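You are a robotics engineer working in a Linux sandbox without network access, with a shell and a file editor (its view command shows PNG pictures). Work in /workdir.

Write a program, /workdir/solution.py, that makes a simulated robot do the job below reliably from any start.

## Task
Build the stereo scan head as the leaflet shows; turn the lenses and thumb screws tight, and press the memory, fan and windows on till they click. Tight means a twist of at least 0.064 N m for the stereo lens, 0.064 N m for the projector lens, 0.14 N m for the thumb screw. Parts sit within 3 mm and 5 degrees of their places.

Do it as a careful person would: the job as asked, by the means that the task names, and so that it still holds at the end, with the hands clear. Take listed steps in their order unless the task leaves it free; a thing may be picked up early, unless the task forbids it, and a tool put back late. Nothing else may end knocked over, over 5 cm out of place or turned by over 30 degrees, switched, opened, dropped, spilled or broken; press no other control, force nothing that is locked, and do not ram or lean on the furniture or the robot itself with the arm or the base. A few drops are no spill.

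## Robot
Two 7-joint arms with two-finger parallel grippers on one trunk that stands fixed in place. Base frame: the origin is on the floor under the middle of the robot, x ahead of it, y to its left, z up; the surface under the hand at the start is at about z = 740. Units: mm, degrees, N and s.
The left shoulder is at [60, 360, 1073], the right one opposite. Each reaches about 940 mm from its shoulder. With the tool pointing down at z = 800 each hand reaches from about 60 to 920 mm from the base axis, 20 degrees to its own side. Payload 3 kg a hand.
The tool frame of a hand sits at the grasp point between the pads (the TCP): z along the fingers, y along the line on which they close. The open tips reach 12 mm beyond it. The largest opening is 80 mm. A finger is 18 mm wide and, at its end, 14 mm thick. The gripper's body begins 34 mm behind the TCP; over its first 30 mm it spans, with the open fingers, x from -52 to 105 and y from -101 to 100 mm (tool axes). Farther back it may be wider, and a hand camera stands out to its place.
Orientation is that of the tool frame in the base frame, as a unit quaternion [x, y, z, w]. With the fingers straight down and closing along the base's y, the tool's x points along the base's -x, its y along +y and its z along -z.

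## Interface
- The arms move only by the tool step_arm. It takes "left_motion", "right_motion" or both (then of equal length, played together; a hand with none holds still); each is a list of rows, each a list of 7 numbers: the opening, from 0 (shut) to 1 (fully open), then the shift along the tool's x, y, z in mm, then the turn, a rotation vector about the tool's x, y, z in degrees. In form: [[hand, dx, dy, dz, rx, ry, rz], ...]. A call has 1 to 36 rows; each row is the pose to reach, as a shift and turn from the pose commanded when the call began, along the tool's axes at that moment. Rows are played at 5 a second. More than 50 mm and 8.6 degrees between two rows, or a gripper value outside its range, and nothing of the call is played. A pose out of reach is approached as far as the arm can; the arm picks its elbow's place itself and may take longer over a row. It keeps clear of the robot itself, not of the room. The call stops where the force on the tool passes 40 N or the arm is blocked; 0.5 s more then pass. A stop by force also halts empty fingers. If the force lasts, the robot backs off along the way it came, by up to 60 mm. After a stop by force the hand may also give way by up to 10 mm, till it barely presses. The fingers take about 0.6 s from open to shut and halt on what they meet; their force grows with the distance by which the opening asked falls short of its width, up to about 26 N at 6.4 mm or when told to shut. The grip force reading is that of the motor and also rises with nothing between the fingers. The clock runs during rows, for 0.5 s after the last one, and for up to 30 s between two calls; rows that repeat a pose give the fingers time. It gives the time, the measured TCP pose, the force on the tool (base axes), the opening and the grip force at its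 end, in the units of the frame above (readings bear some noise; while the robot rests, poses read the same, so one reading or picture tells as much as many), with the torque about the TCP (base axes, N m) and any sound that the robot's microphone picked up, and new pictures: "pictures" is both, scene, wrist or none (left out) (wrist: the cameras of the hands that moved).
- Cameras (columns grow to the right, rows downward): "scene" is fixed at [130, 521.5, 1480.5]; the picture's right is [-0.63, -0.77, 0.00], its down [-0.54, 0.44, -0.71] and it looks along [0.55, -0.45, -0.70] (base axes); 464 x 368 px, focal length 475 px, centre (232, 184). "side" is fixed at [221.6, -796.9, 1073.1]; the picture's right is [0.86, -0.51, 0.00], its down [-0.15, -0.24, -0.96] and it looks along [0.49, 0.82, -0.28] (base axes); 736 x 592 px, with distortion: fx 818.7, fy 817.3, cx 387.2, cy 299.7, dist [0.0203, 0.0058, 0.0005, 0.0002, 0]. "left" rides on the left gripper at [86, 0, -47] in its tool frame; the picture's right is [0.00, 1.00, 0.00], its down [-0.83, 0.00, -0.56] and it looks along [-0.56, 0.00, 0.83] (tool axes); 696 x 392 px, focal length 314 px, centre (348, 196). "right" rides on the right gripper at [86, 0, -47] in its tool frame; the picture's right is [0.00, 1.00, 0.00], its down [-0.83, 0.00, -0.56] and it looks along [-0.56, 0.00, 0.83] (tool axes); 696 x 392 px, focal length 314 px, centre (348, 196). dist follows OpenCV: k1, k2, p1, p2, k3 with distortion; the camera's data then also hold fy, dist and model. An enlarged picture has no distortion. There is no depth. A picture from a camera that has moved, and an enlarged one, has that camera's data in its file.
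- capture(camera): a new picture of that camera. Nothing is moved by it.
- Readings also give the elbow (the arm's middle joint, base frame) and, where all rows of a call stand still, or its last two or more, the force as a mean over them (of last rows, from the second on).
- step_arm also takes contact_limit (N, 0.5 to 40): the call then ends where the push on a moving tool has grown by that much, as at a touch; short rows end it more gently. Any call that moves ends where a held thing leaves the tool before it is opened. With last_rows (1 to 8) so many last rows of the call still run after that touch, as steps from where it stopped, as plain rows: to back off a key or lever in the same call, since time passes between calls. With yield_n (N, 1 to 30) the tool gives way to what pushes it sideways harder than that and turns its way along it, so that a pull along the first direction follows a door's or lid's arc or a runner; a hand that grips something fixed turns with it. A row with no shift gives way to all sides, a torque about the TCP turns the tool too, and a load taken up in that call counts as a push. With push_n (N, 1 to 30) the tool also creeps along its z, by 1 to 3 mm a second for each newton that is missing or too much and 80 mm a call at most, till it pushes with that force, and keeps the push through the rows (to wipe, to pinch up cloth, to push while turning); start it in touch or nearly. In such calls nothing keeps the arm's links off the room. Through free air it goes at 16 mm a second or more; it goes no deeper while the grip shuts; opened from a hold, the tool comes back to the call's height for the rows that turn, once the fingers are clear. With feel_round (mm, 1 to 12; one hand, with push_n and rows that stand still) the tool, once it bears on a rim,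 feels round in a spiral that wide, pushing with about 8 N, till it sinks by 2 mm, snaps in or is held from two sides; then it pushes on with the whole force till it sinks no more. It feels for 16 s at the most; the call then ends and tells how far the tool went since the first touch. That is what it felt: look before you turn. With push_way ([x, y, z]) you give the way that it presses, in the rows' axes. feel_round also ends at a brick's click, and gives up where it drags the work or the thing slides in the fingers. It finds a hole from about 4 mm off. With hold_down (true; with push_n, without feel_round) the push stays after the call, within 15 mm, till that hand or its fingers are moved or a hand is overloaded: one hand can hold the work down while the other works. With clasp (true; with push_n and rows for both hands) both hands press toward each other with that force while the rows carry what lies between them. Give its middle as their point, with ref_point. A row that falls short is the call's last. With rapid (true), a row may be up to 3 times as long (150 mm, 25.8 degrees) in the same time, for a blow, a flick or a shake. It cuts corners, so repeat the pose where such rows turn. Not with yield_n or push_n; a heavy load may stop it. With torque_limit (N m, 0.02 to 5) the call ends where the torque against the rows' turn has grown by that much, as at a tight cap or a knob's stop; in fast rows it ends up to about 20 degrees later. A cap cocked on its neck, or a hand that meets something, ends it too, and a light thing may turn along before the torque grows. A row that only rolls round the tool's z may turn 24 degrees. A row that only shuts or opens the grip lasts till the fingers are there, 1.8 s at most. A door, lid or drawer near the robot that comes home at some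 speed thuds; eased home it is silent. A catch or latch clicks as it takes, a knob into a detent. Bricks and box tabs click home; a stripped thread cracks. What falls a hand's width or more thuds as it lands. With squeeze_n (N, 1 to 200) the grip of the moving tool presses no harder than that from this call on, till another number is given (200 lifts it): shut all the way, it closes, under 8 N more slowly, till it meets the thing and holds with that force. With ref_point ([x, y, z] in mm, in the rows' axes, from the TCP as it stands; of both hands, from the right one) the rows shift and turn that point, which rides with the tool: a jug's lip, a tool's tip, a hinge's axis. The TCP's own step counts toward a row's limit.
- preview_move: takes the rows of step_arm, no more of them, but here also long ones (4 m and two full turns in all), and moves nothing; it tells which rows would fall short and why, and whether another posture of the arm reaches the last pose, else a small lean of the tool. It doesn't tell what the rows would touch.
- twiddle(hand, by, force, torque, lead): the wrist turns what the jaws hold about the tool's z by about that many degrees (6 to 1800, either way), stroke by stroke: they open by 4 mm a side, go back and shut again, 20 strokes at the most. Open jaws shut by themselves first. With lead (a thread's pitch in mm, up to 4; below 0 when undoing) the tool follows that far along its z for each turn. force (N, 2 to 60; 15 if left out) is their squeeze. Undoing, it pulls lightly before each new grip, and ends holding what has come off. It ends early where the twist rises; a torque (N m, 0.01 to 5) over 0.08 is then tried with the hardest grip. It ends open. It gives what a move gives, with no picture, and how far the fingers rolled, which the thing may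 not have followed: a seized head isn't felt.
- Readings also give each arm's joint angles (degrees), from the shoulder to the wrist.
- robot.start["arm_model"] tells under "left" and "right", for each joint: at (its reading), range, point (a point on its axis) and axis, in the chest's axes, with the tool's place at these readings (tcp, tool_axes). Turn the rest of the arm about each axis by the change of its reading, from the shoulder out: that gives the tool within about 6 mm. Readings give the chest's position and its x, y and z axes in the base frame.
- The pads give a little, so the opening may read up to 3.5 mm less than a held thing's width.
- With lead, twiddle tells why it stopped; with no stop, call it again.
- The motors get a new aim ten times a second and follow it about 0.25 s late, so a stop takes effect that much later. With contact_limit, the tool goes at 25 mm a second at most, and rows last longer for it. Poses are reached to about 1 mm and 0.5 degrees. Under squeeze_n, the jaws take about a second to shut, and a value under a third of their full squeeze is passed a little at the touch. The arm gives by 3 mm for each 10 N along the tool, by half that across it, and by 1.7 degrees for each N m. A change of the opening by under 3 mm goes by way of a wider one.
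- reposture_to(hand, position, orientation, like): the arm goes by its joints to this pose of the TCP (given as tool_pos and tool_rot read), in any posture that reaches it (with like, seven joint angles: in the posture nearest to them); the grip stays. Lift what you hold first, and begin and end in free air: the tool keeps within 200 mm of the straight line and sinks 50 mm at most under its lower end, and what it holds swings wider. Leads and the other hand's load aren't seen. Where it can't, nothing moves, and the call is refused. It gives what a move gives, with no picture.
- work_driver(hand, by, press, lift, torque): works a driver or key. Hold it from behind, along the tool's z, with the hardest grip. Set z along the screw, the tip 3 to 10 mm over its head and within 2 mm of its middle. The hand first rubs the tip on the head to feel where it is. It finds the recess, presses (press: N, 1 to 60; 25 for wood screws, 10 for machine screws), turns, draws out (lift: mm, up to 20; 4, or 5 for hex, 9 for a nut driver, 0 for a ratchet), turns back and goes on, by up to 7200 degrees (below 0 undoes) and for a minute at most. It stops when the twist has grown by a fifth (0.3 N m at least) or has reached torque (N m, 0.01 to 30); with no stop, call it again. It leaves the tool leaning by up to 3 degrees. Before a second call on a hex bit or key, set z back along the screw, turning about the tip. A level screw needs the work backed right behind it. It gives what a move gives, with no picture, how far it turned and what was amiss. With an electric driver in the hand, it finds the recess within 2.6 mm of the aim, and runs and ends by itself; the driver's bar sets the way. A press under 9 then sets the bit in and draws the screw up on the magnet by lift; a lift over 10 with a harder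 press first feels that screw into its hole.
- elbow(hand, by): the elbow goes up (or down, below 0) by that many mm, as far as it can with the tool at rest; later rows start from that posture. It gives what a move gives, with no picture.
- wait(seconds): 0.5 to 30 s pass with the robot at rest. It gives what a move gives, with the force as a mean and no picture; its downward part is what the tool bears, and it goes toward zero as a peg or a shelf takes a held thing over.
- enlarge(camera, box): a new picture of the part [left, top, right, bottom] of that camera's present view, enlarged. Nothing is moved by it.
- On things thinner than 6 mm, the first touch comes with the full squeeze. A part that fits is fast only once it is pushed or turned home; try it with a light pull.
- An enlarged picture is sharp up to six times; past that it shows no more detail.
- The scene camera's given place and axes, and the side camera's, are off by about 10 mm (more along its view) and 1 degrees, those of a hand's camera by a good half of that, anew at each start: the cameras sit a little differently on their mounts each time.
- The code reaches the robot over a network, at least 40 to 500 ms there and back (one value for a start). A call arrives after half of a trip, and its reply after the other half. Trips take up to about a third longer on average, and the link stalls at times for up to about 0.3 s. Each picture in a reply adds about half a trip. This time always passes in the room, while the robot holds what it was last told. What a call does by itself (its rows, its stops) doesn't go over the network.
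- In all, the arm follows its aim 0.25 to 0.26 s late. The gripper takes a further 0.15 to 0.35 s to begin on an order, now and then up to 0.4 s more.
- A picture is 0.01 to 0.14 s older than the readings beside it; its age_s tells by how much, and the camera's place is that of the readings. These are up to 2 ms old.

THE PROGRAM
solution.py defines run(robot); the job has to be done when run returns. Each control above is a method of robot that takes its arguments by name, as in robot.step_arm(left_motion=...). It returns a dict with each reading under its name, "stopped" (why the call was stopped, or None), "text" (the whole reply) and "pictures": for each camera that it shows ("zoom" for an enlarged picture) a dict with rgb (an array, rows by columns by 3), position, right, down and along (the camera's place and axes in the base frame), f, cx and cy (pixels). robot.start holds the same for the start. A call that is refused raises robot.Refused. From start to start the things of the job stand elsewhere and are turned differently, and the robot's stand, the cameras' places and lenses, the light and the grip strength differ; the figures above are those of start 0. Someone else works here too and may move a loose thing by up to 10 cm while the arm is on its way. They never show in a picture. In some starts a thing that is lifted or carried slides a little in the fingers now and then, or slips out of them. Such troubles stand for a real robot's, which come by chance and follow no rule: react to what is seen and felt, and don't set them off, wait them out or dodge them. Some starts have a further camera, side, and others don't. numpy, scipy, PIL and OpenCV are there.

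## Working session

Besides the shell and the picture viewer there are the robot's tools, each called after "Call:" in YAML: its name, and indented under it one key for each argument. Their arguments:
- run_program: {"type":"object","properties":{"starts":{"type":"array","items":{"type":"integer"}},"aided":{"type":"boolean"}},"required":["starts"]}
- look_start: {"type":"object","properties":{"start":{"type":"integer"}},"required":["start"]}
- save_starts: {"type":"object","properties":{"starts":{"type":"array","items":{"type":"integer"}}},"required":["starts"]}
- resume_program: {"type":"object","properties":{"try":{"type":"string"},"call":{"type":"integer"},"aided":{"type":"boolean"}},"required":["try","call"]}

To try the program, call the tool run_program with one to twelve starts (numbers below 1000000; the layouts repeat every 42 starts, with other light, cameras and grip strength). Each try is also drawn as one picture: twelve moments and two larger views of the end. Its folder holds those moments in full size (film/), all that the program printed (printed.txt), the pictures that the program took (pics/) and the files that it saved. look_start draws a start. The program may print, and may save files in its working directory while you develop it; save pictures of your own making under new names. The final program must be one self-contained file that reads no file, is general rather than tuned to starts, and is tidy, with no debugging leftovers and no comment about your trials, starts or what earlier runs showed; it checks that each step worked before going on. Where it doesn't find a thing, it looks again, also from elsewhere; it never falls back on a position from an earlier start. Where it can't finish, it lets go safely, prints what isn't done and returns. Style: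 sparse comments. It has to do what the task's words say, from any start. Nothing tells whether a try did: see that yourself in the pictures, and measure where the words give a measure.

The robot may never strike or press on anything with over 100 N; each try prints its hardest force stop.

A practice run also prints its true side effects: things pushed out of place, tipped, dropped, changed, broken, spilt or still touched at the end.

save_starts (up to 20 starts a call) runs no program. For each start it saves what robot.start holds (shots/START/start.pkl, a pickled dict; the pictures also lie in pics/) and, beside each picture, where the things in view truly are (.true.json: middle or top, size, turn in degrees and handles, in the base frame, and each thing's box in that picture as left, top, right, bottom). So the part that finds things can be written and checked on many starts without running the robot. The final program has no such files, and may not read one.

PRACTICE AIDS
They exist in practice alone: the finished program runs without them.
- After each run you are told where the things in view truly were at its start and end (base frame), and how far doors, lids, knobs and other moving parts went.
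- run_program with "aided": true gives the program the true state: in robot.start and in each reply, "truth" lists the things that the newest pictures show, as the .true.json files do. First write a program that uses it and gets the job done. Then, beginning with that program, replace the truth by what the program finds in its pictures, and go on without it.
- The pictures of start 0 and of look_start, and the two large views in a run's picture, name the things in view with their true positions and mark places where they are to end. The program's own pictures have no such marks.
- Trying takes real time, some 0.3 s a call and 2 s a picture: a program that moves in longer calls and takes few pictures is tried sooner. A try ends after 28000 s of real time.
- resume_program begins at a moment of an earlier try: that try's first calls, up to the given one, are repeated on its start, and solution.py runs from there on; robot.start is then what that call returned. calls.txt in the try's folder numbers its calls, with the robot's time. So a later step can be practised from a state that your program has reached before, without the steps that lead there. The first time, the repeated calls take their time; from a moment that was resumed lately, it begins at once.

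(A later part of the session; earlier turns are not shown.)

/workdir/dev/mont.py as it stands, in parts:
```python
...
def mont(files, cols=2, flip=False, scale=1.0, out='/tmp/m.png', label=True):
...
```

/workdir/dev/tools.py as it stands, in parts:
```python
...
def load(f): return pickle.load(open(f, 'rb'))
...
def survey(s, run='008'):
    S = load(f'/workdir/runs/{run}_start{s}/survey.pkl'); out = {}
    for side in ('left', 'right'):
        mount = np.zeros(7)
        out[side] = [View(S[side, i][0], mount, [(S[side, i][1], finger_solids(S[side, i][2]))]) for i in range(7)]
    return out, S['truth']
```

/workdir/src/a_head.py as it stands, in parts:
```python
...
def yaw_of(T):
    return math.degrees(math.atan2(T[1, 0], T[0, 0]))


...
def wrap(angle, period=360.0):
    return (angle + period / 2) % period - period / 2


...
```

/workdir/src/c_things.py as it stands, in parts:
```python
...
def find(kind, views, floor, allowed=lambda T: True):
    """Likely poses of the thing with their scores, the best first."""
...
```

```bash
cd /workdir && cat src/c_things.py src/d_arm.py
```

```text
# ---------------------------------------------------------------- the kit

class Kind:
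    """A sort of part. `period` is the turn after which it looks the same (0: round); `cue` is its colour,
    the height at which that shows, and the least share of its outline that the colour fills."""

    def __init__(self, name, shapes, period, cue, mute=(), gap=1.5):
        self.name, self.period, self.cue = name, period, cue
        self.model = Model(shapes, mute, gap)
        self.solids = self.model.solids
        self.height = max(s[6] for s in self.solids)
        self.radius = max(math.hypot(abs(s[1]) + s[3], abs(s[2]) + s[4]) if s[0] == 'box' else s[3] for s in self.solids)
        self.skin = np.concatenate([p for s in self.solids for z in s[5:] for p, _ in outline(s, z, 4)])


def pocket(w, d, x):
    return [box(w + 6.7, d + 6.7, 16, 23, x), rect(w + 2.8, d + 2.8, 23, x)]


def window(name, outer, inner, colour):
    return Kind(name, [rod(outer, 5, 13), ring(inner, 13)], 0, (colour, 11, 0.3), [rod(outer - 4, 0, 5)])


TRIM = [rect(300, 5.5, 16, 0, -35.75)] + [rod(3.75, 16, 24.8, x, y) for x, y in ((-96, -16), (-96, 16), (-28, 9), (-28, -16))]
CHASSIS = Kind('chassis', TRIM + [box(379.4, 77.4, 0, 16), rod(11.4, 16, 26, 89), ring(9.4, 26, 89)]
               + pocket(30, 30, -125) + pocket(30, 30, 125) + pocket(38, 42, 18) + pocket(22, 22, 58)
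               + [s for k in (-1, 1) for s in (rod(7, 28, 83.7, 170 * k), box(15, 50.8, 16, 22, 173.4 * k))],
               360, ('blue', 16, 0), [box(11, 45, 22, 28, 173.4 * k) for k in (-1, 1)], 2.0)
COVER = Kind('cover', [box(369, 58, 0, 73)] + [ring(r, 73, x) for r, x in ((3.5, -170), (15.5, -125), (17.5, 18), (10.5, 58), (15.5, 125), (3.5, 170))],
             360, ('blue', 55, 0.6), gap=2.0)
BOARD = Kind('processor board', [box(78, 42, 0, 1.6), box(33.6, 33.6, 1.6, 11, -13), box(8.1, 37.1, 1.6, 9.3, 22),
                                 ring(2.15, 1.6, -34, -16), ring(2.15, 1.6, 34, 9)], 360, ('green', 2, 0.2))
SINK = Kind('heat sink', [box(28, 28, 0, 20)] + [rect(1.9, 28, 20, 3.73 * (i - 3.5)) for i in range(1, 7)], 180, ('orange', 15, 0.35))
FAN = Kind('fan', [box(32.7, 32.7, 0, 12), ring(5, 12.6)], 90, ('dark', 10, 0.5))
MEMORY = Kind('memory module', [box(3, 32, 0, 24)], 180, ('blue', 16, 0.15), gap=1.0)
RACK = Kind('rack', [box(101, 45, 0, 18.5), box(10.6, 39.5, 18.5, 25, 38)], 360, ('blue', 34, 0), gap=2.0)
SCREW = Kind('thumb screw', [rod(10.6, 15, 26)], 0, ('white', 24, 0), [rod(2.5, 0, 15)], 1.0)
PROJECTOR = Kind('pattern projector', [box(38, 42, 0, 23.8), rod(11, 23.8, 30)], 180, ('yellow', 18, 0.4))
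CAMERA = Kind('camera module', [box(30, 30, 0, 26), rod(15, 26.4, 32), ring(12.9, 32)], 90, ('red', 16, 0.08))
SLIDE = Kind('stripe slide', [rod(7, 0, 14.8), ring(5.9, 15)], 0, ('purple', 9, 0.15), gap=1.0)
LENS = Kind('stereo lens', [rod(14.9, 3.6, 34), ring(12.2, 34)], 0, ('dark', 20, 0.5), [rod(12.5, 0, 3.6)])
BEAM_LENS = Kind('projector lens', [rod(15.5, 0, 34), ring(11.8, 34)], 0, ('dark', 34, 0.05))
CARTRIDGE = Kind('drying cartridge', [rod(8, 0, 29.8)], 0, ('orange', 18, 0.5), gap=1.0)
TEXTURE = Kind('texture camera', [box(22, 22, 0, 40), rod(7, 40, 57)], 90, ('green', 24, 0.25))
RED = window('red window', 18.5, 11.5, 'red')
GREEN = window('green window', 13.5, 6.6, 'green')
WHITE = window('white window', 20.5, 13.6, 'white')

HUES = {'red': (-20, 11), 'orange': (11, 36), 'yellow': (36, 62), 'green': (85, 165), 'blue': (198, 238), 'purple': (250, 300)}


# ---------------------------------------------------------------- finding things

def colour_mask(view, colour):
    if colour not in view.masks:
        pixels = view.rgb[::4, ::4].reshape(-1, 3)
        pale = pixels[np.ptp(pixels, axis=1) < 0.25 * pixels.max(1)]
        grey = np.median(pale if len(pale) > 50 else pixels, axis=0)
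        hue, saturation, value = cv2.split(cv2.cvtColor(cv2.blur(view.rgb, (2, 2)) / grey.astype(np.float32), cv2.COLOR_RGB2HSV))
        if colour == 'dark':
            mask = value < 0.62
            mask &= (saturation < 0.45) | (value < 0.25)
        elif colour == 'white':
            level = cv2.medianBlur(np.clip(value * 128, 0, 255).astype(np.uint8), 81) / 128
            mask = (value > 1.12 * level) & (saturation < 0.2)
        else:
            low, high = HUES[colour]
            mask = ((hue - low) % 360 < high - low) & (saturation > 0.38) & (value > 0.15)
        view.masks[colour] = mask.astype(np.uint8)
    return view.masks[colour]


def colour_share(kind, T, views):
    """How much of the thing's outline has its colour, in the view that shows most."""
    shares = [0.0]
    for v in views:
        points = apply(T, kind.skin)
        if v.shows(points).mean() > 0.6:
            inside = np.zeros(v.size[::-1], np.uint8)
            cv2.fillConvexPoly(inside, cv2.convexHull(np.round(v.project(points)).astype(np.int32)), 1)
            shares.append(colour_mask(v, kind.cue[0])[inside > 0].mean())
    return max(shares)


def plan_view(view, colour, z):
    """The colour's mask as seen from above at height z, 1 mm a pixel, and the place of its first pixel."""
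    corner = np.array([440.0, -620.0])
    grid = np.stack(np.meshgrid(corner[0] + np.arange(540), corner[1] + np.arange(1240), [z], indexing='ij'), -1)[:, :, 0]
    uv = view.project(grid)
    near = np.linalg.norm(grid - view.camera[:3, 3], axis=-1) < 2.6 * (view.camera[2, 3] - z)
    inside = near & ((uv >= 0) & (uv < view.size - 1)).all(-1)
    return sample(colour_mask(view, colour), uv) * inside.astype(np.uint8), corner


def disc(size):
    return cv2.getStructuringElement(cv2.MORPH_ELLIPSE, (size, size))


def bars(mask, corner, z, length):
    """Poses of the long blobs in a plan view."""
    count, labels, stats, _ = cv2.connectedComponentsWithStats(mask)
    for i in range(1, count):
        if stats[i, 2:4].max() > 0.35 * length:
            points = np.argwhere(labels == i) + corner
            middle = points.mean(0)
            way = np.linalg.eigh(np.cov(points.T))[1][:, 1]
            along = (points - middle) @ way
            yaw = math.degrees(math.atan2(way[1], way[0]))
            for end in (along.min() + length / 2, along.max() - length / 2):
                yield pose(*(middle + end * way), z, -90 + wrap(yaw + 90, 180))


def guesses(kind, view, floor):
    """Rough poses at which the view's colours suggest the thing."""
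    colour, height, _ = kind.cue
    mask, corner = plan_view(view, colour, floor + height)
    if kind is CHASSIS:
        thin = mask & ~cv2.dilate(cv2.morphologyEx(mask, cv2.MORPH_OPEN, disc(15)), disc(7))
        return [T @ pose(0, 35.75) for T in bars(cv2.dilate(thin, disc(5)), corner, floor, 304)]
    if kind is COVER:
        return list(bars(cv2.morphologyEx(cv2.dilate(mask, disc(5)), cv2.MORPH_OPEN, disc(21)), corner, floor, 385))
    _, _, stats, middles = cv2.connectedComponentsWithStats(cv2.morphologyEx(mask, cv2.MORPH_CLOSE, disc(5)))
    largest = 5 * kind.radius + 2 * kind.height
    return [pose(*(m[::-1] + corner), floor, -90) for s, m in zip(stats[1:], middles[1:]) if s[4] > 25 and s[2:4].max() < largest]


def settle(kind, T, views, radius, span):
    """Searches round a rough pose, over turns up to `span`, and fits."""
    views = [v for v in views if v.shows(apply(T, kind.skin)).mean() > (0.5 if kind.radius < 70 else 0.1)]
    if not views:
        return T, 0.0
    stride = math.degrees(2.5 / kind.radius)
    span = min(span, kind.period / 2)
    T = search(kind.model, T, views, radius, 2.0 if radius > 5 else 1.0, np.arange(-(span // stride), span // stride + 1) * stride)
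    T = fit(kind.model, T, views)
    return T, support(kind.model, T, views)[0]


def find(kind, views, floor, allowed=lambda T: True):
    """Likely poses of the thing with their scores, the best first."""
    tried, found = [], []
    for view in views:
        for T in guesses(kind, view, floor):
            if not allowed(T) or any(np.linalg.norm(T[:2, 3] - p) < 8 for p in tried):
                continue
            tried.append(T[:2, 3])
            big = kind.radius > 100
            T, score = settle(kind, T, views, 20 if big else 14, 3 if big else 180)
            if allowed(T) and colour_share(kind, T, views) >= (0 if big else kind.cue[2]):
                found.append((score, T))
    best = []
    for score, T in sorted(found, key=lambda f: -f[0]):
        if all(np.linalg.norm(T[:2, 3] - B[:2, 3]) > kind.radius for _, B in best):
            best.append((score, T))
    return best


def calibrate(views, T):
    """Fits the views' camera mount on the bare chassis, first by its coloured trim, and gives the chassis' pose."""
    trim, poses, mount = Model(TRIM, CHASSIS.solids[4:], 1.0), {0: T}, views[0].mount
    coloured = [v.colours_only() for v in views]
    for radius in (20, 6):
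        alone = [search(trim, poses[0], [v], radius, 1.5, np.arange(-2, 2.1, 0.5)) for v in coloured]
        adjust([(trim, 0, v, A) for v, A in zip(coloured, alone)], poses, mount, (3, 3, 2, 1.5, 1))
    adjust([(CHASSIS.model, 0, v, None) for v in views], poses, mount, (1.2, 1, 0.8, 0.7, 0.6, 0.6))
    return poses[0]


# ---------------------------------------------------------------- arms

DOWN = turn([0, 180, 0])
CAMERA_AT = np.array([86.0, 0.0, -48.0])


def hand_pose(position, yaw, pitch=0.0, roll=0.0):
    """Fingers down. At yaw 0 the camera is on the robot's side; pitch swings the tips away from the camera."""
    return pose(*position, yaw) @ turn([0, -pitch, 0]) @ turn([roll, 0, 0]) @ DOWN


def lean_and_yaw(T):
    """Splits a hand's orientation into a lean (rotation vector) after a turn about the vertical."""
    up = -T[:3, 2]
    lean = unit(np.array([-up[1], up[0], 0])) * math.degrees(math.acos(np.clip(up[2], -1, 1)))
    return lean, yaw_of(turn(-lean) @ T @ DOWN)


def finger_solids(width):
    half = width / 2
    return [s for k in (-1, 1) for s in (box(20, 15, -10, 11, 0, k * (half + 7)), box(22, 22, -40, -10, 0, k * (half + 17)))]


class Arm:
    """Tracks the commanded pose (`aim`), about which the measured one (`at`) scatters."""

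    def __init__(self, robot, side):
        self.robot, self.side = robot, side
        self.sign = 1 if side == 'left' else -1
        self.shoulder = np.array([60.0, 360.0 * self.sign, 1073.0])
        self.mount = np.zeros(7)
        self.read(robot.start)
        self.opening = self.width
        self.resync()

    def read(self, reply):
        self.reply = reply
        self.at = np.eye(4)
        self.at[:3, :3] = Rotation.from_quat(reply[self.side + '_tool_rot']).as_matrix()
        self.at[:3, 3] = reply[self.side + '_tool_pos']
        self.width = reply[self.side + '_width']
        self.force = np.array(reply.get(self.side + '_mean force') or reply[self.side + '_wrist_force'], float)

    def resync(self):
        self.aim, self.doubt = self.at.copy(), np.array([4.0, 0.1])

    def wrist_turn(self, T):
        """How far the last joint is from the middle of its range at T, in degrees."""
        offset = T[:3, 3] - self.shoulder
        bearing = math.degrees(math.atan2(offset[1], offset[0]))
        return wrap(self.sign * (lean_and_yaw(T)[1] - bearing) + 45)

    def spare_reach(self, T):
        offset = T[:3, 3] - 207 * T[:3, 2] - self.shoulder
        along = offset @ T[:3, 2]
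        return 717 - math.hypot(math.sqrt(offset @ offset - along ** 2) - 88, along)

    def reaches(self, T, spare=6):
        return self.spare_reach(T) > spare and abs(self.wrist_turn(T)) < 158

    def between(self, A, B, speed):
        (lean_a, yaw_a), (lean_b, yaw_b) = lean_and_yaw(A), lean_and_yaw(B)
        spin = self.sign * (self.wrist_turn(B) - self.wrist_turn(A))
        spin += wrap(yaw_b - yaw_a - spin)
        angle = abs(spin) + np.linalg.norm(lean_b - lean_a)
        n = max(1, math.ceil(np.linalg.norm(B[:3, 3] - A[:3, 3]) / speed), math.ceil(angle / 8))
        path = []
        for t in np.arange(1, n + 1) / n:
            T = turn(lean_a + t * (lean_b - lean_a)) @ pose(yaw=yaw_a + t * spin) @ DOWN
            T[:3, 3] = A[:3, 3] + t * (B[:3, 3] - A[:3, 3])
            path.append(T)
        return path

    def play(self, path, opening=None, **options):
        """One call through the poses of `path`. Tells whether it ran to its end."""
        self.opening = self.opening if opening is None else float(np.clip(opening, 0, 80))
        steps = [inv(self.aim) @ T for T in path]
        rows = [[min(1.0, self.opening / 80)] + [float(x) for x in (*D[:3, 3], *rotvec_of(D))] for D in steps]
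        self.read(self.robot.step_arm(**{self.side + '_motion': rows}, **options))
        whole = not self.reply['stopped'] and 'out of reach' not in self.reply['text']
        error = inv(path[-1]) @ self.at
        if not whole or {'push_n', 'yield_n'} & set(options) or np.linalg.norm(error[:3, 3]) > 9:
            self.resync()
            return whole
        strides = np.linalg.norm(np.diff([self.aim[:3, 3]] + [T[:3, 3] for T in path], axis=0), axis=1)
        self.aim = path[-1].copy()
        if strides.sum() > 1 and np.linalg.norm(self.force) < 3:
            scatter = np.array([0.45 ** 2 + (0.04 * strides[-3:].max()) ** 2, 0.12 ** 2])
            self.doubt += [strides.sum() ** 2 * math.radians(1) ** 2 * self.doubt[1] + 0.005, 0.0005]
            gain = self.doubt / (self.doubt + scatter)
            self.aim = nudge(self.aim, np.r_[gain[0] * error[:3, 3], gain[1] * np.radians(rotvec_of(error))])
            self.doubt *= 1 - gain
        return True

    def move(self, *legs, speed=40.0, opening=None, **options):
        """Goes through poses; a leg may also be (pose, mm per row)."""
        path, last = [], self.aim
        for leg in legs:
            goal, stride = leg if isinstance(leg, tuple) else (leg, speed)
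            path += self.between(last, goal, stride)
            last = goal
        while path:
            n = 1
            while n < min(36, len(path)) and np.linalg.norm(rotvec_of(inv(self.aim) @ path[n])) < 160:
                n += 1
            if not self.play(path[:n], opening, **options):
                return False
            path = path[n:]
        return True

    def grip(self, opening, **options):
        self.play([self.aim] * 3, opening, **options)

    def look(self, target=None, radius=0.0):
        """A picture; enlarged round `target` where that is in view."""
        picture = None
        if target is not None:
            camera = nudge(self.at @ pose(*CAMERA_AT) @ turn([0, -34.25, 0]) @ pose(yaw=90), self.mount)
            x, y, depth = apply(inv(camera), target)
            half = max(radius * 314 / max(depth, 1), 33)
            if half < 170:
                u = np.clip(348 + 314 * x / depth, half * 1.775, 696 - half * 1.775)
                v = np.clip(196 + 314 * y / depth, half, 392 - half)
                frame = [u - half * 1.775, v - half, u + half * 1.775, v + half]
                picture = self.robot.enlarge(camera=self.side, box=[round(float(k)) for k in frame])['pictures']['zoom']
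        picture = picture or self.robot.capture(camera=self.side)['pictures'][self.side]
        return View(picture, self.mount, [(self.at, finger_solids(self.width))])
```

```bash
cd /workdir && cat dev/tools.py dev/x_survey.py dev/t_cal.py dev/build.py dev/mont.py
```

```text
import glob, pickle, sys, os, json
sys.path.insert(0, '/workdir/dev')
from mont import mont
import numpy as np
np.set_printoptions(precision=2, suppress=True, linewidth=170)
def source(upto='z'):
    return ''.join(open(f).read() for f in sorted(glob.glob('/workdir/src/*.py')) if os.path.basename(f)[0] <= upto)
exec(compile(source(), 'src', 'exec'))
def load(f): return pickle.load(open(f, 'rb'))
def draw(view, items, img=None, k=1):
    img = view.rgb[:, :, ::-1].astype(np.uint8).copy() if img is None else img
    if k != 1: img = cv2.resize(img, None, fx=k, fy=k, interpolation=cv2.INTER_CUBIC)
    for model, T in items:
        e = Edges(model, T, view)
        for p in e.uv:
            cv2.circle(img, tuple(int(x) for x in np.round(((p + 0.5) * k - 0.5) * 16)), 14, (255, 0, 255), -1, cv2.LINE_AA, 4)
    return img
def ortho(view, T, z, w, d, res=8, grid=5):
    xs, ys = np.arange(-w / 2, w / 2, 1 / res), np.arange(d / 2, -d / 2, -1 / res)
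    P = np.stack(np.meshgrid(xs, ys, [z]), -1)[:, :, 0]
    return sample(view.rgb, view.project(apply(T, P)))[:, :, ::-1].astype(np.uint8).copy()
def shape_fit(shapes, sights, which=None, reaches=(1.5, 1, 0.7, 0.5, 0.5), centre=False, mute=(), lock0=True):
    """sights: list of (T, view). Refines each shape's own numbers."""
    shapes = [list(s) for s in shapes]
    for reach in reaches:
        model = Model([tuple(s) for s in shapes], mute, gap=0.8)
        data = []
        for T, v in sights:
            m = Edges(model, T, v).match(reach); miss, J, _ = m.linearise(T)
            data.append((m.owner, apply(inv(T), m.points), miss, J[:, :3], m.trust(miss, reach), m.weight))
        ow, P, miss, g, w, wt = [np.concatenate(x) for x in zip(*data)]
        info = []
        for i, s in enumerate(shapes):
            k = ow == i
            if (which is not None and i not in which) or k.sum() < 5: info.append(''); continue
            kind, x, y, a, b, z0, z1 = s
            p, gg = P[k], g[k]
            ux, uy = (p[:, 0] - x) / a, (p[:, 1] - y) / b
            top = (p[:, 2] - z0) / (z1 - z0) if z1 > z0 else np.ones(len(p))
            A = np.c_[gg[:, 0], gg[:, 1], gg[:, 0] * ux, gg[:, 1] * uy, gg[:, 2] * (1 - top), gg[:, 2] * top]
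            if kind == 'rod': A[:, 2] += A[:, 3]; A[:, 3] = 0
            pr = np.array([1 if centre else 1e9] * 2 + [1, 1, 1e9 if (z0 == 0 and lock0) else 1, 1.])
            d = np.linalg.solve((A.T * w[k]) @ A + np.diag(pr), (A.T * w[k]) @ miss[k])
            if kind == 'rod': d[3] = d[2]
            if z1 == z0: d[4] = d[5]
            s[1:] = [float(t) for t in np.array(s[1:]) + d]
            info.append('n=%d good=%.2f' % (k.sum(), (wt[k] * (abs(miss[k]) < 0.25)).mean()))
    for s, t in zip(shapes, info):
        if t: print('  ', s[0], 'c(%.2f %.2f)' % (s[1], s[2]), ('r %.2f' % s[3]) if s[0] == 'rod' else '%.2f x %.2f' % (2 * s[3], 2 * s[4]), 'z %.2f..%.2f' % (s[5], s[6]), t)
    return [tuple(s) for s in shapes]
def score(shapes, T, views, blur=0.25):
    m = Model(shapes, gap=1.2); tot = 0; n = 0
    for v in views:
        e = Edges(m, T, v)
        if not len(e.uv): continue
        h = np.maximum(0.9, blur * e.scale)[:, None] * e.normal
        s = np.linalg.norm(sample(v.tone, e.uv + h) - sample(v.tone, e.uv - h), axis=-1)
        tot += (s / (s + 25)).sum(); n += len(s)
    return tot / max(n, 1)
def cem(f, x0, sd, it=14, n=60, seed=0):
    rng = np.random.default_rng(seed); x = np.array(x0, float); sd = np.array(sd, float)
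    for k in range(it):
        X = x + sd * rng.standard_normal((n, len(x))); X[0] = x
        b = max(0.15, float(np.median(sd)) * 0.7)
        s = np.array([f(p, b) for p in X]); E = X[np.argsort(-s)[:n // 6]]
        x = E.mean(0); sd = 0.4 * sd + 0.6 * E.std(0)
    return x, s.max()
def survey(s, run='008'):
    S = load(f'/workdir/runs/{run}_start{s}/survey.pkl'); out = {}
    for side in ('left', 'right'):
        mount = np.zeros(7)
        out[side] = [View(S[side, i][0], mount, [(S[side, i][1], finger_solids(S[side, i][2]))]) for i in range(7)]
    return out, S['truth']
import pickle
_init = View.__init__
def _keep(self, picture, mount, blockers=()):
    _init(self, picture, mount, blockers); self.picture = picture
View.__init__ = _keep

def run(robot):
    arms = [Arm(robot, 'left'), Arm(robot, 'right')]
    out = {'truth': robot.start.get('truth')}
    for a in arms:
        a.move(hand_pose((480, 430 * a.sign, 1030), 0))
    for a in arms:
        s = a.sign
        for i, (p, yaw, pitch) in enumerate([((540, 270 * s, 1000), 0, 0), ((690, 350 * s, 970), -90 * s, 0), ((690, 110 * s, 915), -90 * s, -10),
                              ((620, 70 * s, 915), 0, 15), ((690, 110 * s, 915), 75 * s, 0), ((680, 150 * s, 930), 75 * s, -28), ((740, 200 * s, 940), 0, 0)]):
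            ok = a.move(hand_pose(p, yaw, pitch))
            if not ok: print(a.side, i, a.reply['text'][:200])
            v = a.look()
            out[a.side, i] = (v.picture, a.at, a.width)
        a.move(hand_pose((480, 430 * a.sign, 1030), 0))
    pickle.dump(out, open('survey.pkl', 'wb'))
from tools import *
import time
res={}
for s in map(int,sys.argv[1:]):
    V,truth=survey(s); t=[x for x in truth if x['name']=='scanner chassis'][0]
    for side in V:
        t0=time.time()
        vs=V[side]; mount=vs[0].mount
        c=find(CHASSIS,vs[:1],740)
        T=c[0][1]
        T=calibrate(vs,T); sc=[support(CHASSIS.model,T,[v])[0] for v in vs]
        print(s,side[0],'%.2f'%c[0][0],np.array(sc),'|',mount[:3],np.degrees(mount[3:6]),'%.2f'%(mount[6]*100),'| err',T[:3,3]-[*t['centre'][:2],740],'%.2f'%(yaw_of(T)-t['yaw']),'sup %.2f'%support(CHASSIS.model,T,vs)[0],'%.0fs'%(time.time()-t0))
        res[s,side]=(mount,T)
    pickle.dump({k:v for k,v in res.items() if k[0]==s},open(f'/workdir/dev/cal_s{s}.pkl','wb'))
import glob, sys
src = ''.join(open(f).read() for f in sorted(glob.glob('/workdir/src/*.py')))
for extra in sys.argv[1:]:
    src += '\n\n' + open(extra).read()
open('/workdir/solution.py', 'w').write(src.rstrip() + '\n')
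compile(src, 's', 'exec')
import sys, cv2, numpy as np
def mont(files, cols=2, flip=False, scale=1.0, out='/tmp/m.png', label=True):
    ims=[]
    for f in files:
        a=cv2.imread(f) if isinstance(f,str) else f
        if flip: a=a[::-1,::-1].copy()
        if scale!=1: a=cv2.resize(a,None,fx=scale,fy=scale,interpolation=cv2.INTER_CUBIC if scale>1 else cv2.INTER_AREA)
        if label and isinstance(f,str): cv2.putText(a,f.split('/')[-1][:-4],(4,14),0,0.5,(0,0,255),1)
        ims.append(a)
    h=max(a.shape[0] for a in ims); w=max(a.shape[1] for a in ims)
    rows=(len(ims)+cols-1)//cols
    W=np.zeros((rows*h,cols*w,3),np.uint8)
    for i,a in enumerate(ims): W[(i//cols)*h:(i//cols)*h+a.shape[0],(i%cols)*w:(i%cols)*w+a.shape[1]]=a
    cv2.imwrite(out,W)
if __name__=='__main__':
    import argparse
    ap=argparse.ArgumentParser(); ap.add_argument('files',nargs='+'); ap.add_argument('-c',type=int,default=2); ap.add_argument('-f',action='store_true'); ap.add_argument('-s',type=float,default=1); ap.add_argument('-o',default='/tmp/m.png')
    a=ap.parse_args(); mont(a.files,a.c,a.f,a.s,a.o)
```

```bash
cd /workdir && ls start0/pics runs runs/005_start0 shots/0 shots/0/* pics && python3 -c "
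import json
t=json.load(open('start0/pics/000_scene.true.json')) if __import__('os').path.exists('start0/pics/000_scene.true.json') else None
print(t)
" | head -c 5000
```

```text
shots/0/start.pkl

pics:

runs:
002_start0
003_start0
004_start0
005_start0
006_start0
007_start0
008_start0
008_start1
008_start2
008_start3
008_start4
008_start5
008_start6
008_start7
008_start8
008_start9

runs/005_start0:
board_a.pkl
board_a.png
board_b.pkl
board_b.png
board_c.pkl
board_c.png
boardz_a.pkl
boardz_a.png
boardz_b.pkl
boardz_b.png
boardz_c.pkl
boardz_c.png
calls.txt
cameramodule567_a.pkl
cameramodule567_a.png
cameramodule567_b.pkl
cameramodule567_b.png
cameramodule567_c.pkl
cameramodule567_c.png
cameramodule567z_a.pkl
cameramodule567z_a.png
cameramodule567z_b.pkl
cameramodule567z_b.png
cameramodule567z_c.pkl
cameramodule567z_c.png
cameramodule574_a.pkl
cameramodule574_a.png
cameramodule574_b.pkl
cameramodule574_b.png
cameramodule574_c.pkl
cameramodule574_c.png
cameramodule574z_a.pkl
cameramodule574z_a.png
cameramodule574z_b.pkl
cameramodule574z_b.png
cameramodule574z_c.pkl
cameramodule574z_c.png
ch_a0.pkl
ch_a0.png
ch_a1.pkl
ch_a1.png
ch_a2.pkl
ch_a2.png
ch_a3.pkl
ch_a3.png
ch_a4.pkl
ch_a4.png
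ch_b0.pkl
ch_b0.png
ch_b1.pkl
ch_b1.png
ch_b2.pkl
ch_b2.png
ch_b3.pkl
ch_b3.png
ch_b4.pkl
ch_b4.png
ch_c0.pkl
ch_c0.png
ch_c1.pkl
ch_c1.png
ch_c2.pkl
ch_c2.png
ch_c3.pkl
ch_c3.png
ch_c4.pkl
ch_c4.png
ch_d0.pkl
ch_d0.png
ch_d1.pkl
ch_d1.png
ch_d2.pkl
ch_d2.png
ch_d3.pkl
ch_d3.png
ch_d4.pkl
ch_d4.png
chz_a0.pkl
chz_a0.png
chz_a1.pkl
chz_a1.png
chz_a2.pkl
chz_a2.png
chz_a3.pkl
chz_a3.png
chz_a4.pkl
chz_a4.png
chz_b0.pkl
chz_b0.png
chz_b1.pkl
chz_b1.png
chz_b2.pkl
chz_b2.png
chz_b3.pkl
chz_b3.png
chz_b4.pkl
chz_b4.png
chz_c0.pkl
chz_c0.png
chz_c1.pkl
chz_c1.png
chz_c2.pkl
chz_c2.png
chz_c3.pkl
chz_c3.png
chz_c4.pkl
chz_c4.png
chz_d0.pkl
chz_d0.png
chz_d1.pkl
chz_d1.png
chz_d2.pkl
chz_d2.png
chz_d3.pkl
chz_d3.png
chz_d4.pkl
chz_d4.png
dryingcartridge636_a.pkl
dryingcartridge636_a.png
dryingcartridge636_b.pkl
dryingcartridge636_b.png
dryingcartridge636_c.pkl
dryingcartridge636_c.png
dryingcartridge636z_a.pkl
dryingcartridge636z_a.png
dryingcartridge636z_b.pkl
dryingcartridge636z_b.png
dryingcartridge636z_c.pkl
dryingcartridge636z_c.png
fan_a.pkl
fan_a.png
fan_b.pkl
fan_b.png
fan_c.pkl
fan_c.png
fanz_a.pkl
fanz_a.png
fanz_b.pkl
fanz_b.png
fanz_c.pkl
fanz_c.png
film
film.png
patternprojector528_a.pkl
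patternprojector528_a.png
patternprojector528_b.pkl
patternprojector528_b.png
patternprojector528_c.pkl
patternprojector528_c.png
patternprojector528z_a.pkl
patternprojector528z_a.png
patternprojector528z_b.pkl
patternprojector528z_b.png
patternprojector528z_c.pkl
patternprojector528z_c.png
pics
printed.txt
projectorlens781_a.pkl
projectorlens781_a.png
projectorlens781_b.pkl
projectorlens781_b.png
projectorlens781_c.pkl
projectorlens781_c.png
projectorlens781z_a.pkl
projectorlens781z_a.png
projectorlens781z_b.pkl
projectorlens781z_b.png
projectorlens781z_c.pkl
projectorlens781z_c.png
rack_a.pkl
rack_a.png
rack_b.pkl
rack_b.png
rack_c.pkl
rack_c.png
rackz_a.pkl
rackz_a.png
rackz_b.pkl
rackz_b.png
rackz_c.pkl
rackz_c.png
sink_a.pkl
sink_a.png
sink_b.pkl
sink_b.png
sink_c.pkl
sink_c.png
sinkz_a.pkl
sinkz_a.png
sinkz_b.pkl
sinkz_b.png
sinkz_c.pkl
sinkz_c.png
solution.py
stereolens666_a.pkl
stereolens666_a.png
stereolens666_b.pkl
stereolens666_b.png
stereolens666_c.pkl
stereolens666_c.png
stereolens666z_a.pkl
stereolens666z_a.png
stereolens666z_b.pkl
stereolens666z_b.png
stereolens666z_c.pkl
stereolens666z_c.png
stereolens685_a.pkl
stereolens685_a.png
stereolens685_b.pkl
stereolens685_b.png
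stereolens685_c.pkl
stereolens685_c.png
stereolens685z_a.pkl
stereolens685z_a.png
stereolens685z_b.pkl
stereolens685z_b.png
stereolens685z_c.pkl
stereolens685z_c.png
stripeslide627_a.pkl
stripeslide627_a.png
stripeslide627_b.pkl
stripeslide627_b.png
stripeslide627_c.pkl
stripeslide627_c.png
stripeslide627z_a.pkl
stripeslide627z_a.png
stripeslide627z_b.pkl
stripeslide627z_b.png
stripeslide627z_c.pkl
stripeslide627z_c.png
texturecamera815_a.pkl
texturecamera815_a.png
texturecamera815_b.pkl
texturecamera815_b.png
texturecamera815_c.pkl
texturecamera815_c.png
texturecamera815z_a.pkl
texturecamera815z_a.png
texturecamera815z_b.pkl
texturecamera815z_b.png
texturecamera815z_c.pkl
texturecamera815z_c.png
wing_a.pkl
wing_a.png
wing_b.pkl
wing_b.png
wing_c.pkl
wing_c.png
wingz_a.pkl
wingz_a.png
wingz_b.pkl
wingz_b.png
wingz_c.pkl
wingz_c.png
winr_a.pkl
winr_a.png
winr_b.pkl
winr_b.png
winr_c.pkl
winr_c.png
winrz_a.pkl
winrz_a.png
winrz_b.pkl
winrz_b.png
winrz_c.pkl
winrz_c.png
winw_a.pkl
winw_a.png
winw_b.pkl
winw_b.png
winw_c.pkl
winw_c.png
winwz_a.pkl
winwz_a.png
winwz_b.pkl
winwz_b.png
winwz_c.pkl
winwz_c.png

shots/0:
pics
start.pkl

shots/0/pics:
000_left.json
000_left.png
000_left.true.json
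000_right.json
000_right.png
000_right.true.json
000_scene.json
000_scene.png
000_scene.true.json
000_side.json
000_side.png
000_side.true.json

start0/pics:
000_left.json
000_left.png
000_right.json
000_right.png
000_scene.json
000_scene.png
000_side.json
000_side.png
None
```

View /workdir/start0/pics/000_scene.png

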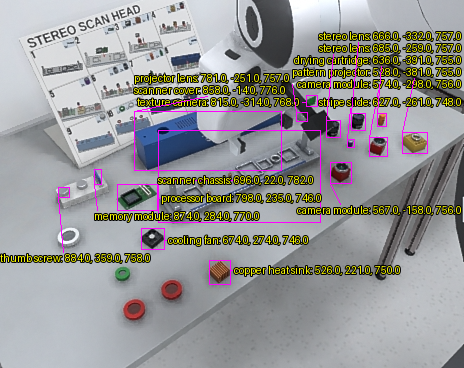

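```bash
cd /workdir && python3 -c "
import pickle
S=pickle.load(open('runs/008_start0/survey.pkl','rb'))
for t in S['truth']: print(t)
"; cd runs/005_start0; python3 ../../dev/mont.py -c 4 -s 0.55 fanz_b.png sinkz_b.png boardz_b.png rackz_b.png cameramodule567z_b.png patternprojector528z_b.png stripeslide627z_b.png stereolens666z_b.png projectorlens781z_b.png dryingcartridge636z_b.png texturecamera815z_b.png winrz_b.png wingz_b.png winwz_b.png ch_b1.png ch_b3.png
```

```text
{'name': 'scanner chassis', 'centre': [696.0, 22.0, 782.0], 'size': [380.0, 78.0, 84.0], 'yaw': -97.0, 'tilt': 0, 'foot_top_z': [740.0, 824.0]}
{'name': 'processor board', 'centre': [798.0, 235.0, 746.0], 'size': [78.0, 42.0, 11.0], 'yaw': -90.0, 'tilt': 0, 'foot_top_z': [740.0, 751.0]}
{'name': 'copper heat sink', 'centre': [526.0, 221.0, 750.0], 'size': [28.0, 28.0, 20.0], 'yaw': -88.0, 'tilt': 0, 'foot_top_z': [740.0, 760.0]}
{'name': 'camera module', 'centre': [567.0, -158.0, 756.0], 'size': [30.0, 30.0, 32.0], 'yaw': -91.0, 'tilt': 0, 'foot_top_z': [740.0, 772.0]}
{'name': 'camera module', 'centre': [574.0, -298.0, 756.0], 'size': [30.0, 30.0, 32.0], 'yaw': -72.0, 'tilt': 0, 'foot_top_z': [740.0, 772.0]}
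{'name': 'pattern projector', 'centre': [528.0, -381.0, 755.0], 'size': [38.0, 42.0, 30.0], 'yaw': -105.0, 'tilt': 0, 'foot_top_z': [740.0, 770.0]}
{'name': 'stripe slide', 'centre': [627.0, -261.0, 748.0], 'size': [14.0, 14.0, 15.0], 'yaw': -71.0, 'tilt': 0, 'foot_top_z': [740.0, 755.0]}
{'name': 'texture camera', 'centre': [815.0, -314.0, 768.0], 'size': [22.0, 22.0, 57.0], 'yaw': -99.0, 'tilt': 0, 'foot_top_z': [740.0, 797.0]}
{'name': 'drying cartridge', 'centre': [636.0, -391.0, 755.0], 'size': [16.0, 16.0, 30.0], 'yaw': -91.0, 'tilt': 0, 'foot_top_z': [740.0, 770.0]}
{'name': 'scanner cover', 'centre': [858.0, -14.0, 776.0], 'size': [369.0, 58.0, 73.0], 'yaw': -99.0, 'tilt': 0, 'foot_top_z': [740.0, 813.0]}
{'name': 'cooling fan', 'centre': [674.0, 274.0, 746.0], 'size': [33.0, 33.0, 13.0], 'yaw': -79.0, 'tilt': 0, 'foot_top_z': [740.0, 753.0]}
{'name': 'memory module', 'centre': [874.0, 284.0, 770.0], 'size': [3.0, 32.0, 24.0], 'yaw': -98.0, 'tilt': 0, 'foot_top_z': [758.0, 782.0]}
{'name': 'stereo lens', 'centre': [685.0, -259.0, 757.0], 'size': [30.0, 29.0, 34.0], 'yaw': -107.0, 'tilt': 0, 'foot_top_z': [740.0, 774.0]}
{'name': 'stereo lens', 'centre': [666.0, -332.0, 757.0], 'size': [30.0, 29.0, 34.0], 'yaw': -110.0, 'tilt': 0, 'foot_top_z': [740.0, 774.0]}
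{'name': 'projector lens', 'centre': [781.0, -251.0, 757.0], 'size': [31.0, 31.0, 34.0], 'yaw': -111.0, 'tilt': 0, 'foot_top_z': [740.0, 774.0]}
{'name': 'thumb screw', 'centre': [884.0, 359.0, 758.0], 'size': [22.0, 21.0, 26.0], 'yaw': -98.0, 'tilt': 0, 'foot_top_z': [745.0, 771.0]}
```

View /tmp/m.png

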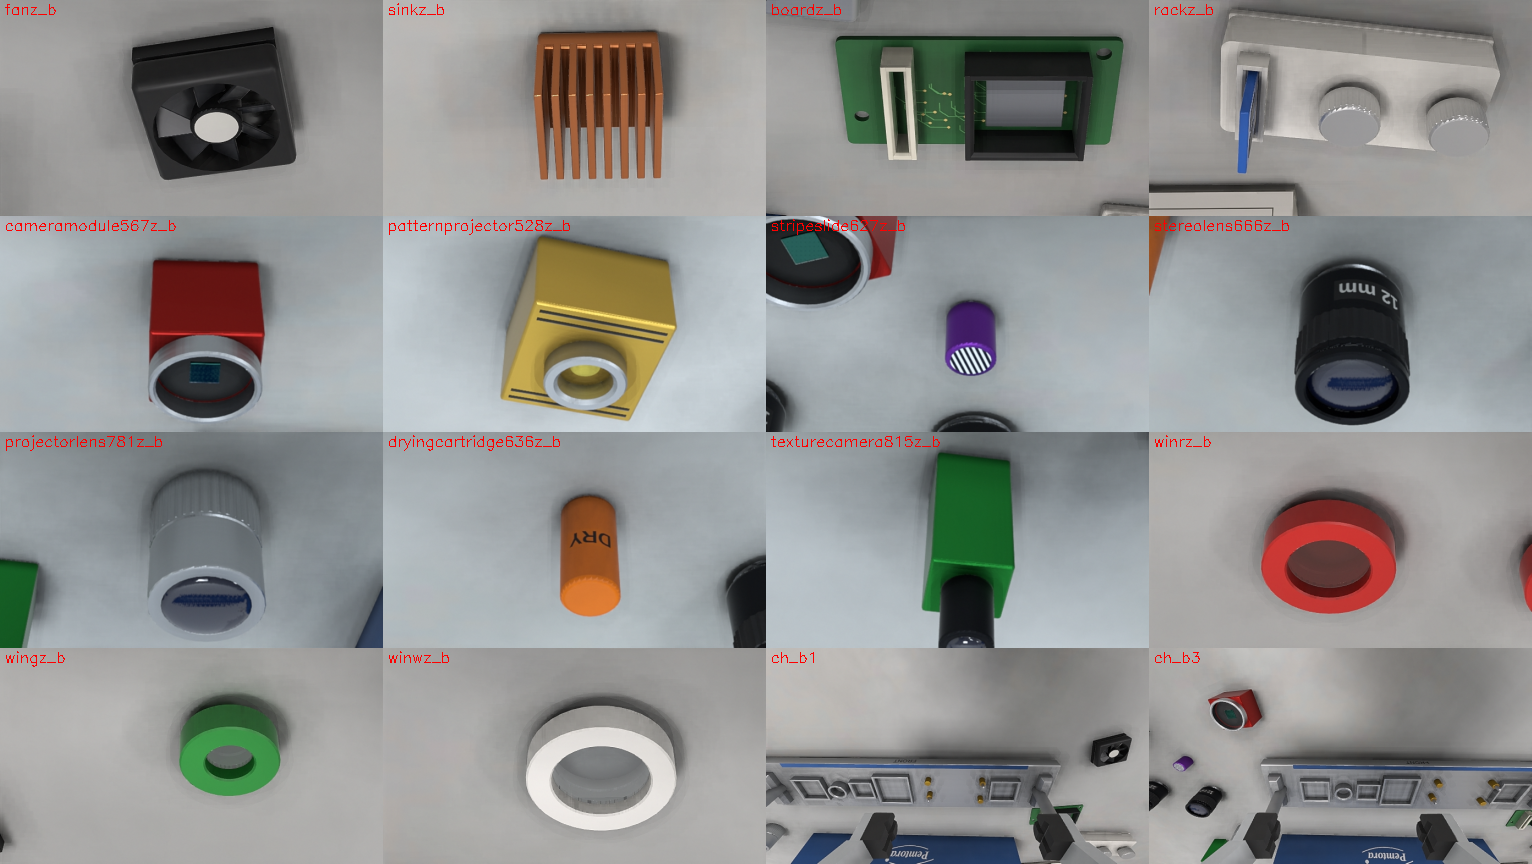

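```bash
cd /workdir && cat > dev/t_find.py <<'EOF'
from tools import *
import time
NAMES={'processor board':BOARD,'copper heat sink':SINK,'cooling fan':FAN,'memory module':MEMORY,'camera module':CAMERA,'pattern projector':PROJECTOR,'stripe slide':SLIDE,'texture camera':TEXTURE,'drying cartridge':CARTRIDGE,'stereo lens':LENS,'projector lens':BEAM_LENS,'scanner cover':COVER}
for s in map(int,sys.argv[1:]):
    V,truth=survey(s); cal=load(f'/workdir/dev/cal_s{s}.pkl')
    for side in V: V[side][0].mount[:]=cal[s,side][0]
    for side,kinds in (('left',[BOARD,SINK,FAN,MEMORY,RED,GREEN,WHITE,COVER]),('right',[CAMERA,PROJECTOR,SLIDE,TEXTURE,CARTRIDGE,LENS,BEAM_LENS,COVER])):
        for kind in kinds:
            t0=time.time()
            fl=cal[s,side][1][2,3]+(18 if kind is MEMORY else 0)
            c=find(kind,[V[side][i] for i in (0,1,6)] if kind is not COVER else V[side],fl)
            tr=[t for t in truth if NAMES.get(t['name']) is kind]
            out=[]
            for sc,T in c[:4]:
                d=[(np.hypot(*(T[:2,3]-t['centre'][:2])),wrap(yaw_of(T)-t['yaw'],kind.period or 1)) for t in tr]
                d=min(d) if d else (99,0)
                out.append('%.2f'%sc+('[%.1f %.0f]'%d if d[0]<10 else '(%.0f,%.0f)'%tuple(T[:2,3])))
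            print(s,side[0],kind.name,len(tr),' '.join(out),'%.1fs'%(time.time()-t0))
EOF
cd dev && python3 t_find.py 0 1
```

```text
0 l processor board 1 0.82[0.5 0] 19.4s
0 l heat sink 1 0.76[1.8 -0] 1.1s
0 l fan 1 0.85[0.2 -0] 0.64(798,248) 0.32(463,306) 0.29(726,199) 24.3s
0 l memory module 1 0.56[0.0 1] 0.9s
0 l red window 0 0.87(549,311) 0.85(556,384) 0.64(570,-152) 0.6s
0 l green window 0 0.83(634,363) 0.46(800,225) 1.4s
0 l white window 0 0.85(778,402) 0.29(888,286) 0.28(890,310) 0.28(700,183) 5.7s
0 l cover 1 0.65[0.1 0] 0.18(929,166) 12.0s
0 r camera module 2 0.63[0.4 0] 0.53[0.5 2] 1.5s
0 r pattern projector 1 0.67[1.2 -0] 2.7s
0 r stripe slide 1 0.58[1.2 0] 0.6s
0 r texture camera 1 0.52[0.2 2] 0.8s
0 r drying cartridge 1 0.69[0.7 0] 0.4s
0 r stereo lens 2 0.54[0.4 -0] 0.51[1.3 0] 0.42(780,-251) 0.41(566,-159) 4.6s
0 r projector lens 1 0.60[0.3 0] 0.47(686,-261) 0.40(666,-334) 0.39(569,-162) 5.0s
0 r cover 1 0.52[0.8 0] 0.08(810,-263) 15.8s
1 l processor board 1 0.71[0.2 -1] 22.0s
1 l heat sink 1 0.51[2.3 -0] 1.0s
1 l fan 1 0.70[0.6 -1] 0.50(651,321) 0.42(708,-170) 0.39(648,297) 32.1s
1 l memory module 1 0.56(970,-119) 0.53(968,-73) 0.46[0.7 3] 0.34(969,27) 3.5s
1 l red window 0 0.78(554,413) 0.76(574,346) 0.7s
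1 l green window 0 0.76(707,254) 1.0s
1 l white window 0 0.69(767,447) 0.30(673,175) 0.29(974,49) 0.26(668,198) 4.9s
1 l cover 1 0.50[1.9 -0] 0.10(725,193) 13.3s
1 r camera module 2 0.76[0.4 -2] 0.72[0.7 2] 2.5s
1 r pattern projector 1 0.81[0.4 -2] 4.6s
1 r stripe slide 1 0.66[1.1 0] 0.5s
1 r texture camera 1 0.72[0.3 -2] 0.8s
1 r drying cartridge 1 0.80[0.7 -0] 0.5s
1 r stereo lens 2 0.66[0.4 0] 0.66[0.4 -0] 0.56(604,-182) 0.53(546,-342) 4.6s
1 r projector lens 1 0.73[0.1 0] 0.50(783,-334) 0.47(732,-242) 0.47(580,-264) 6.4s
1 r cover 1 0.63[0.8 -0] 0.09(873,-148) 12.8s
```

```bash
cd /workdir/dev && python3 -c "
from tools import *
V,truth=survey(1)
mont([v.rgb[:,:,::-1].astype(np.uint8) for v in [V['left'][i] for i in (0,1,6)]+[V['right'][i] for i in (0,1,6)]],3,scale=0.8)
"
```

```text
(no output)
```

View /tmp/m.png

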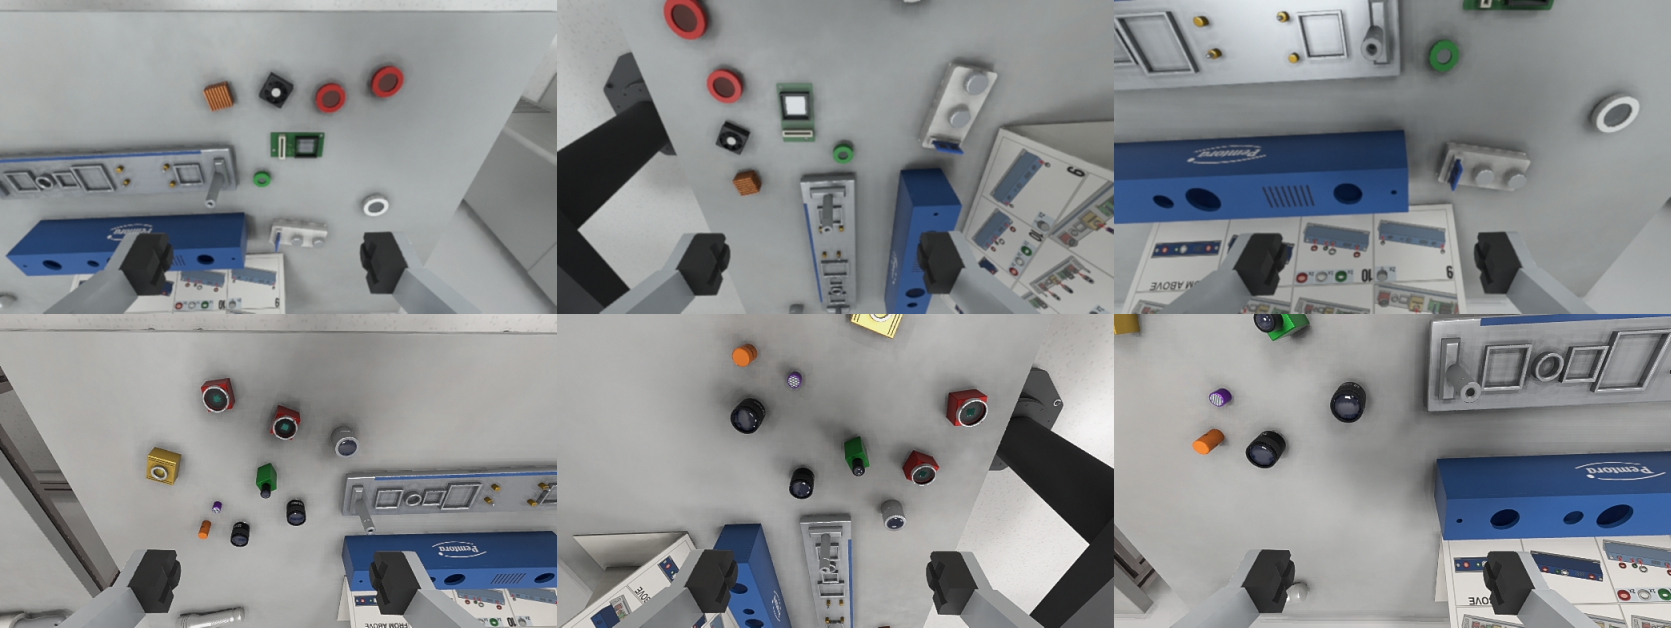

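```bash
cd /workdir && ls shots/*/pics/000_side.png | head -20; python3 dev/mont.py -c 3 -s 0.75 $(ls shots/*/pics/000_side.png | head -6); ls runs/006_start0 runs/007_start0 runs/004_start0 | head -70
```

```text
shots/0/pics/000_side.png
shots/1/pics/000_side.png
shots/10/pics/000_side.png
shots/11/pics/000_side.png
shots/12/pics/000_side.png
shots/13/pics/000_side.png
shots/14/pics/000_side.png
shots/15/pics/000_side.png
shots/16/pics/000_side.png
shots/17/pics/000_side.png
shots/18/pics/000_side.png
shots/19/pics/000_side.png
shots/2/pics/000_side.png
shots/3/pics/000_side.png
shots/4/pics/000_side.png
shots/5/pics/000_side.png
shots/6/pics/000_side.png
shots/7/pics/000_side.png
shots/8/pics/000_side.png
shots/9/pics/000_side.png
runs/004_start0:
board_obl.pkl
board_obl.png
board_top.pkl
board_top.png
boardz_obl.pkl
boardz_obl.png
boardz_top.pkl
boardz_top.png
calls.txt
cameramodule567_obl.pkl
cameramodule567_obl.png
cameramodule567_top.pkl
cameramodule567_top.png
cameramodule567z_obl.pkl
cameramodule567z_obl.png
cameramodule567z_top.pkl
cameramodule567z_top.png
cameramodule574_obl.pkl
cameramodule574_obl.png
cameramodule574_top.pkl
cameramodule574_top.png
cameramodule574z_obl.pkl
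cameramodule574z_obl.png
cameramodule574z_top.pkl
cameramodule574z_top.png
ch_obl0.pkl
ch_obl0.png
ch_obl1.pkl
ch_obl1.png
ch_obl2.pkl
ch_obl2.png
ch_obl3.pkl
ch_obl3.png
ch_obl4.pkl
ch_obl4.png
ch_top0.pkl
ch_top0.png
ch_top1.pkl
ch_top1.png
ch_top2.pkl
ch_top2.png
ch_top3.pkl
ch_top3.png
ch_top4.pkl
ch_top4.png
chz_obl0.pkl
chz_obl0.png
chz_obl1.pkl
chz_obl1.png
chz_obl2.pkl
chz_obl2.png
chz_obl3.pkl
chz_obl3.png
chz_obl4.pkl
chz_obl4.png
chz_top0.pkl
chz_top0.png
chz_top1.pkl
chz_top1.png
chz_top2.pkl
chz_top2.png
chz_top3.pkl
chz_top3.png
chz_top4.pkl
chz_top4.png
dryingcartridge636_obl.pkl
dryingcartridge636_obl.png
dryingcartridge636_top.pkl
dryingcartridge636_top.png
```

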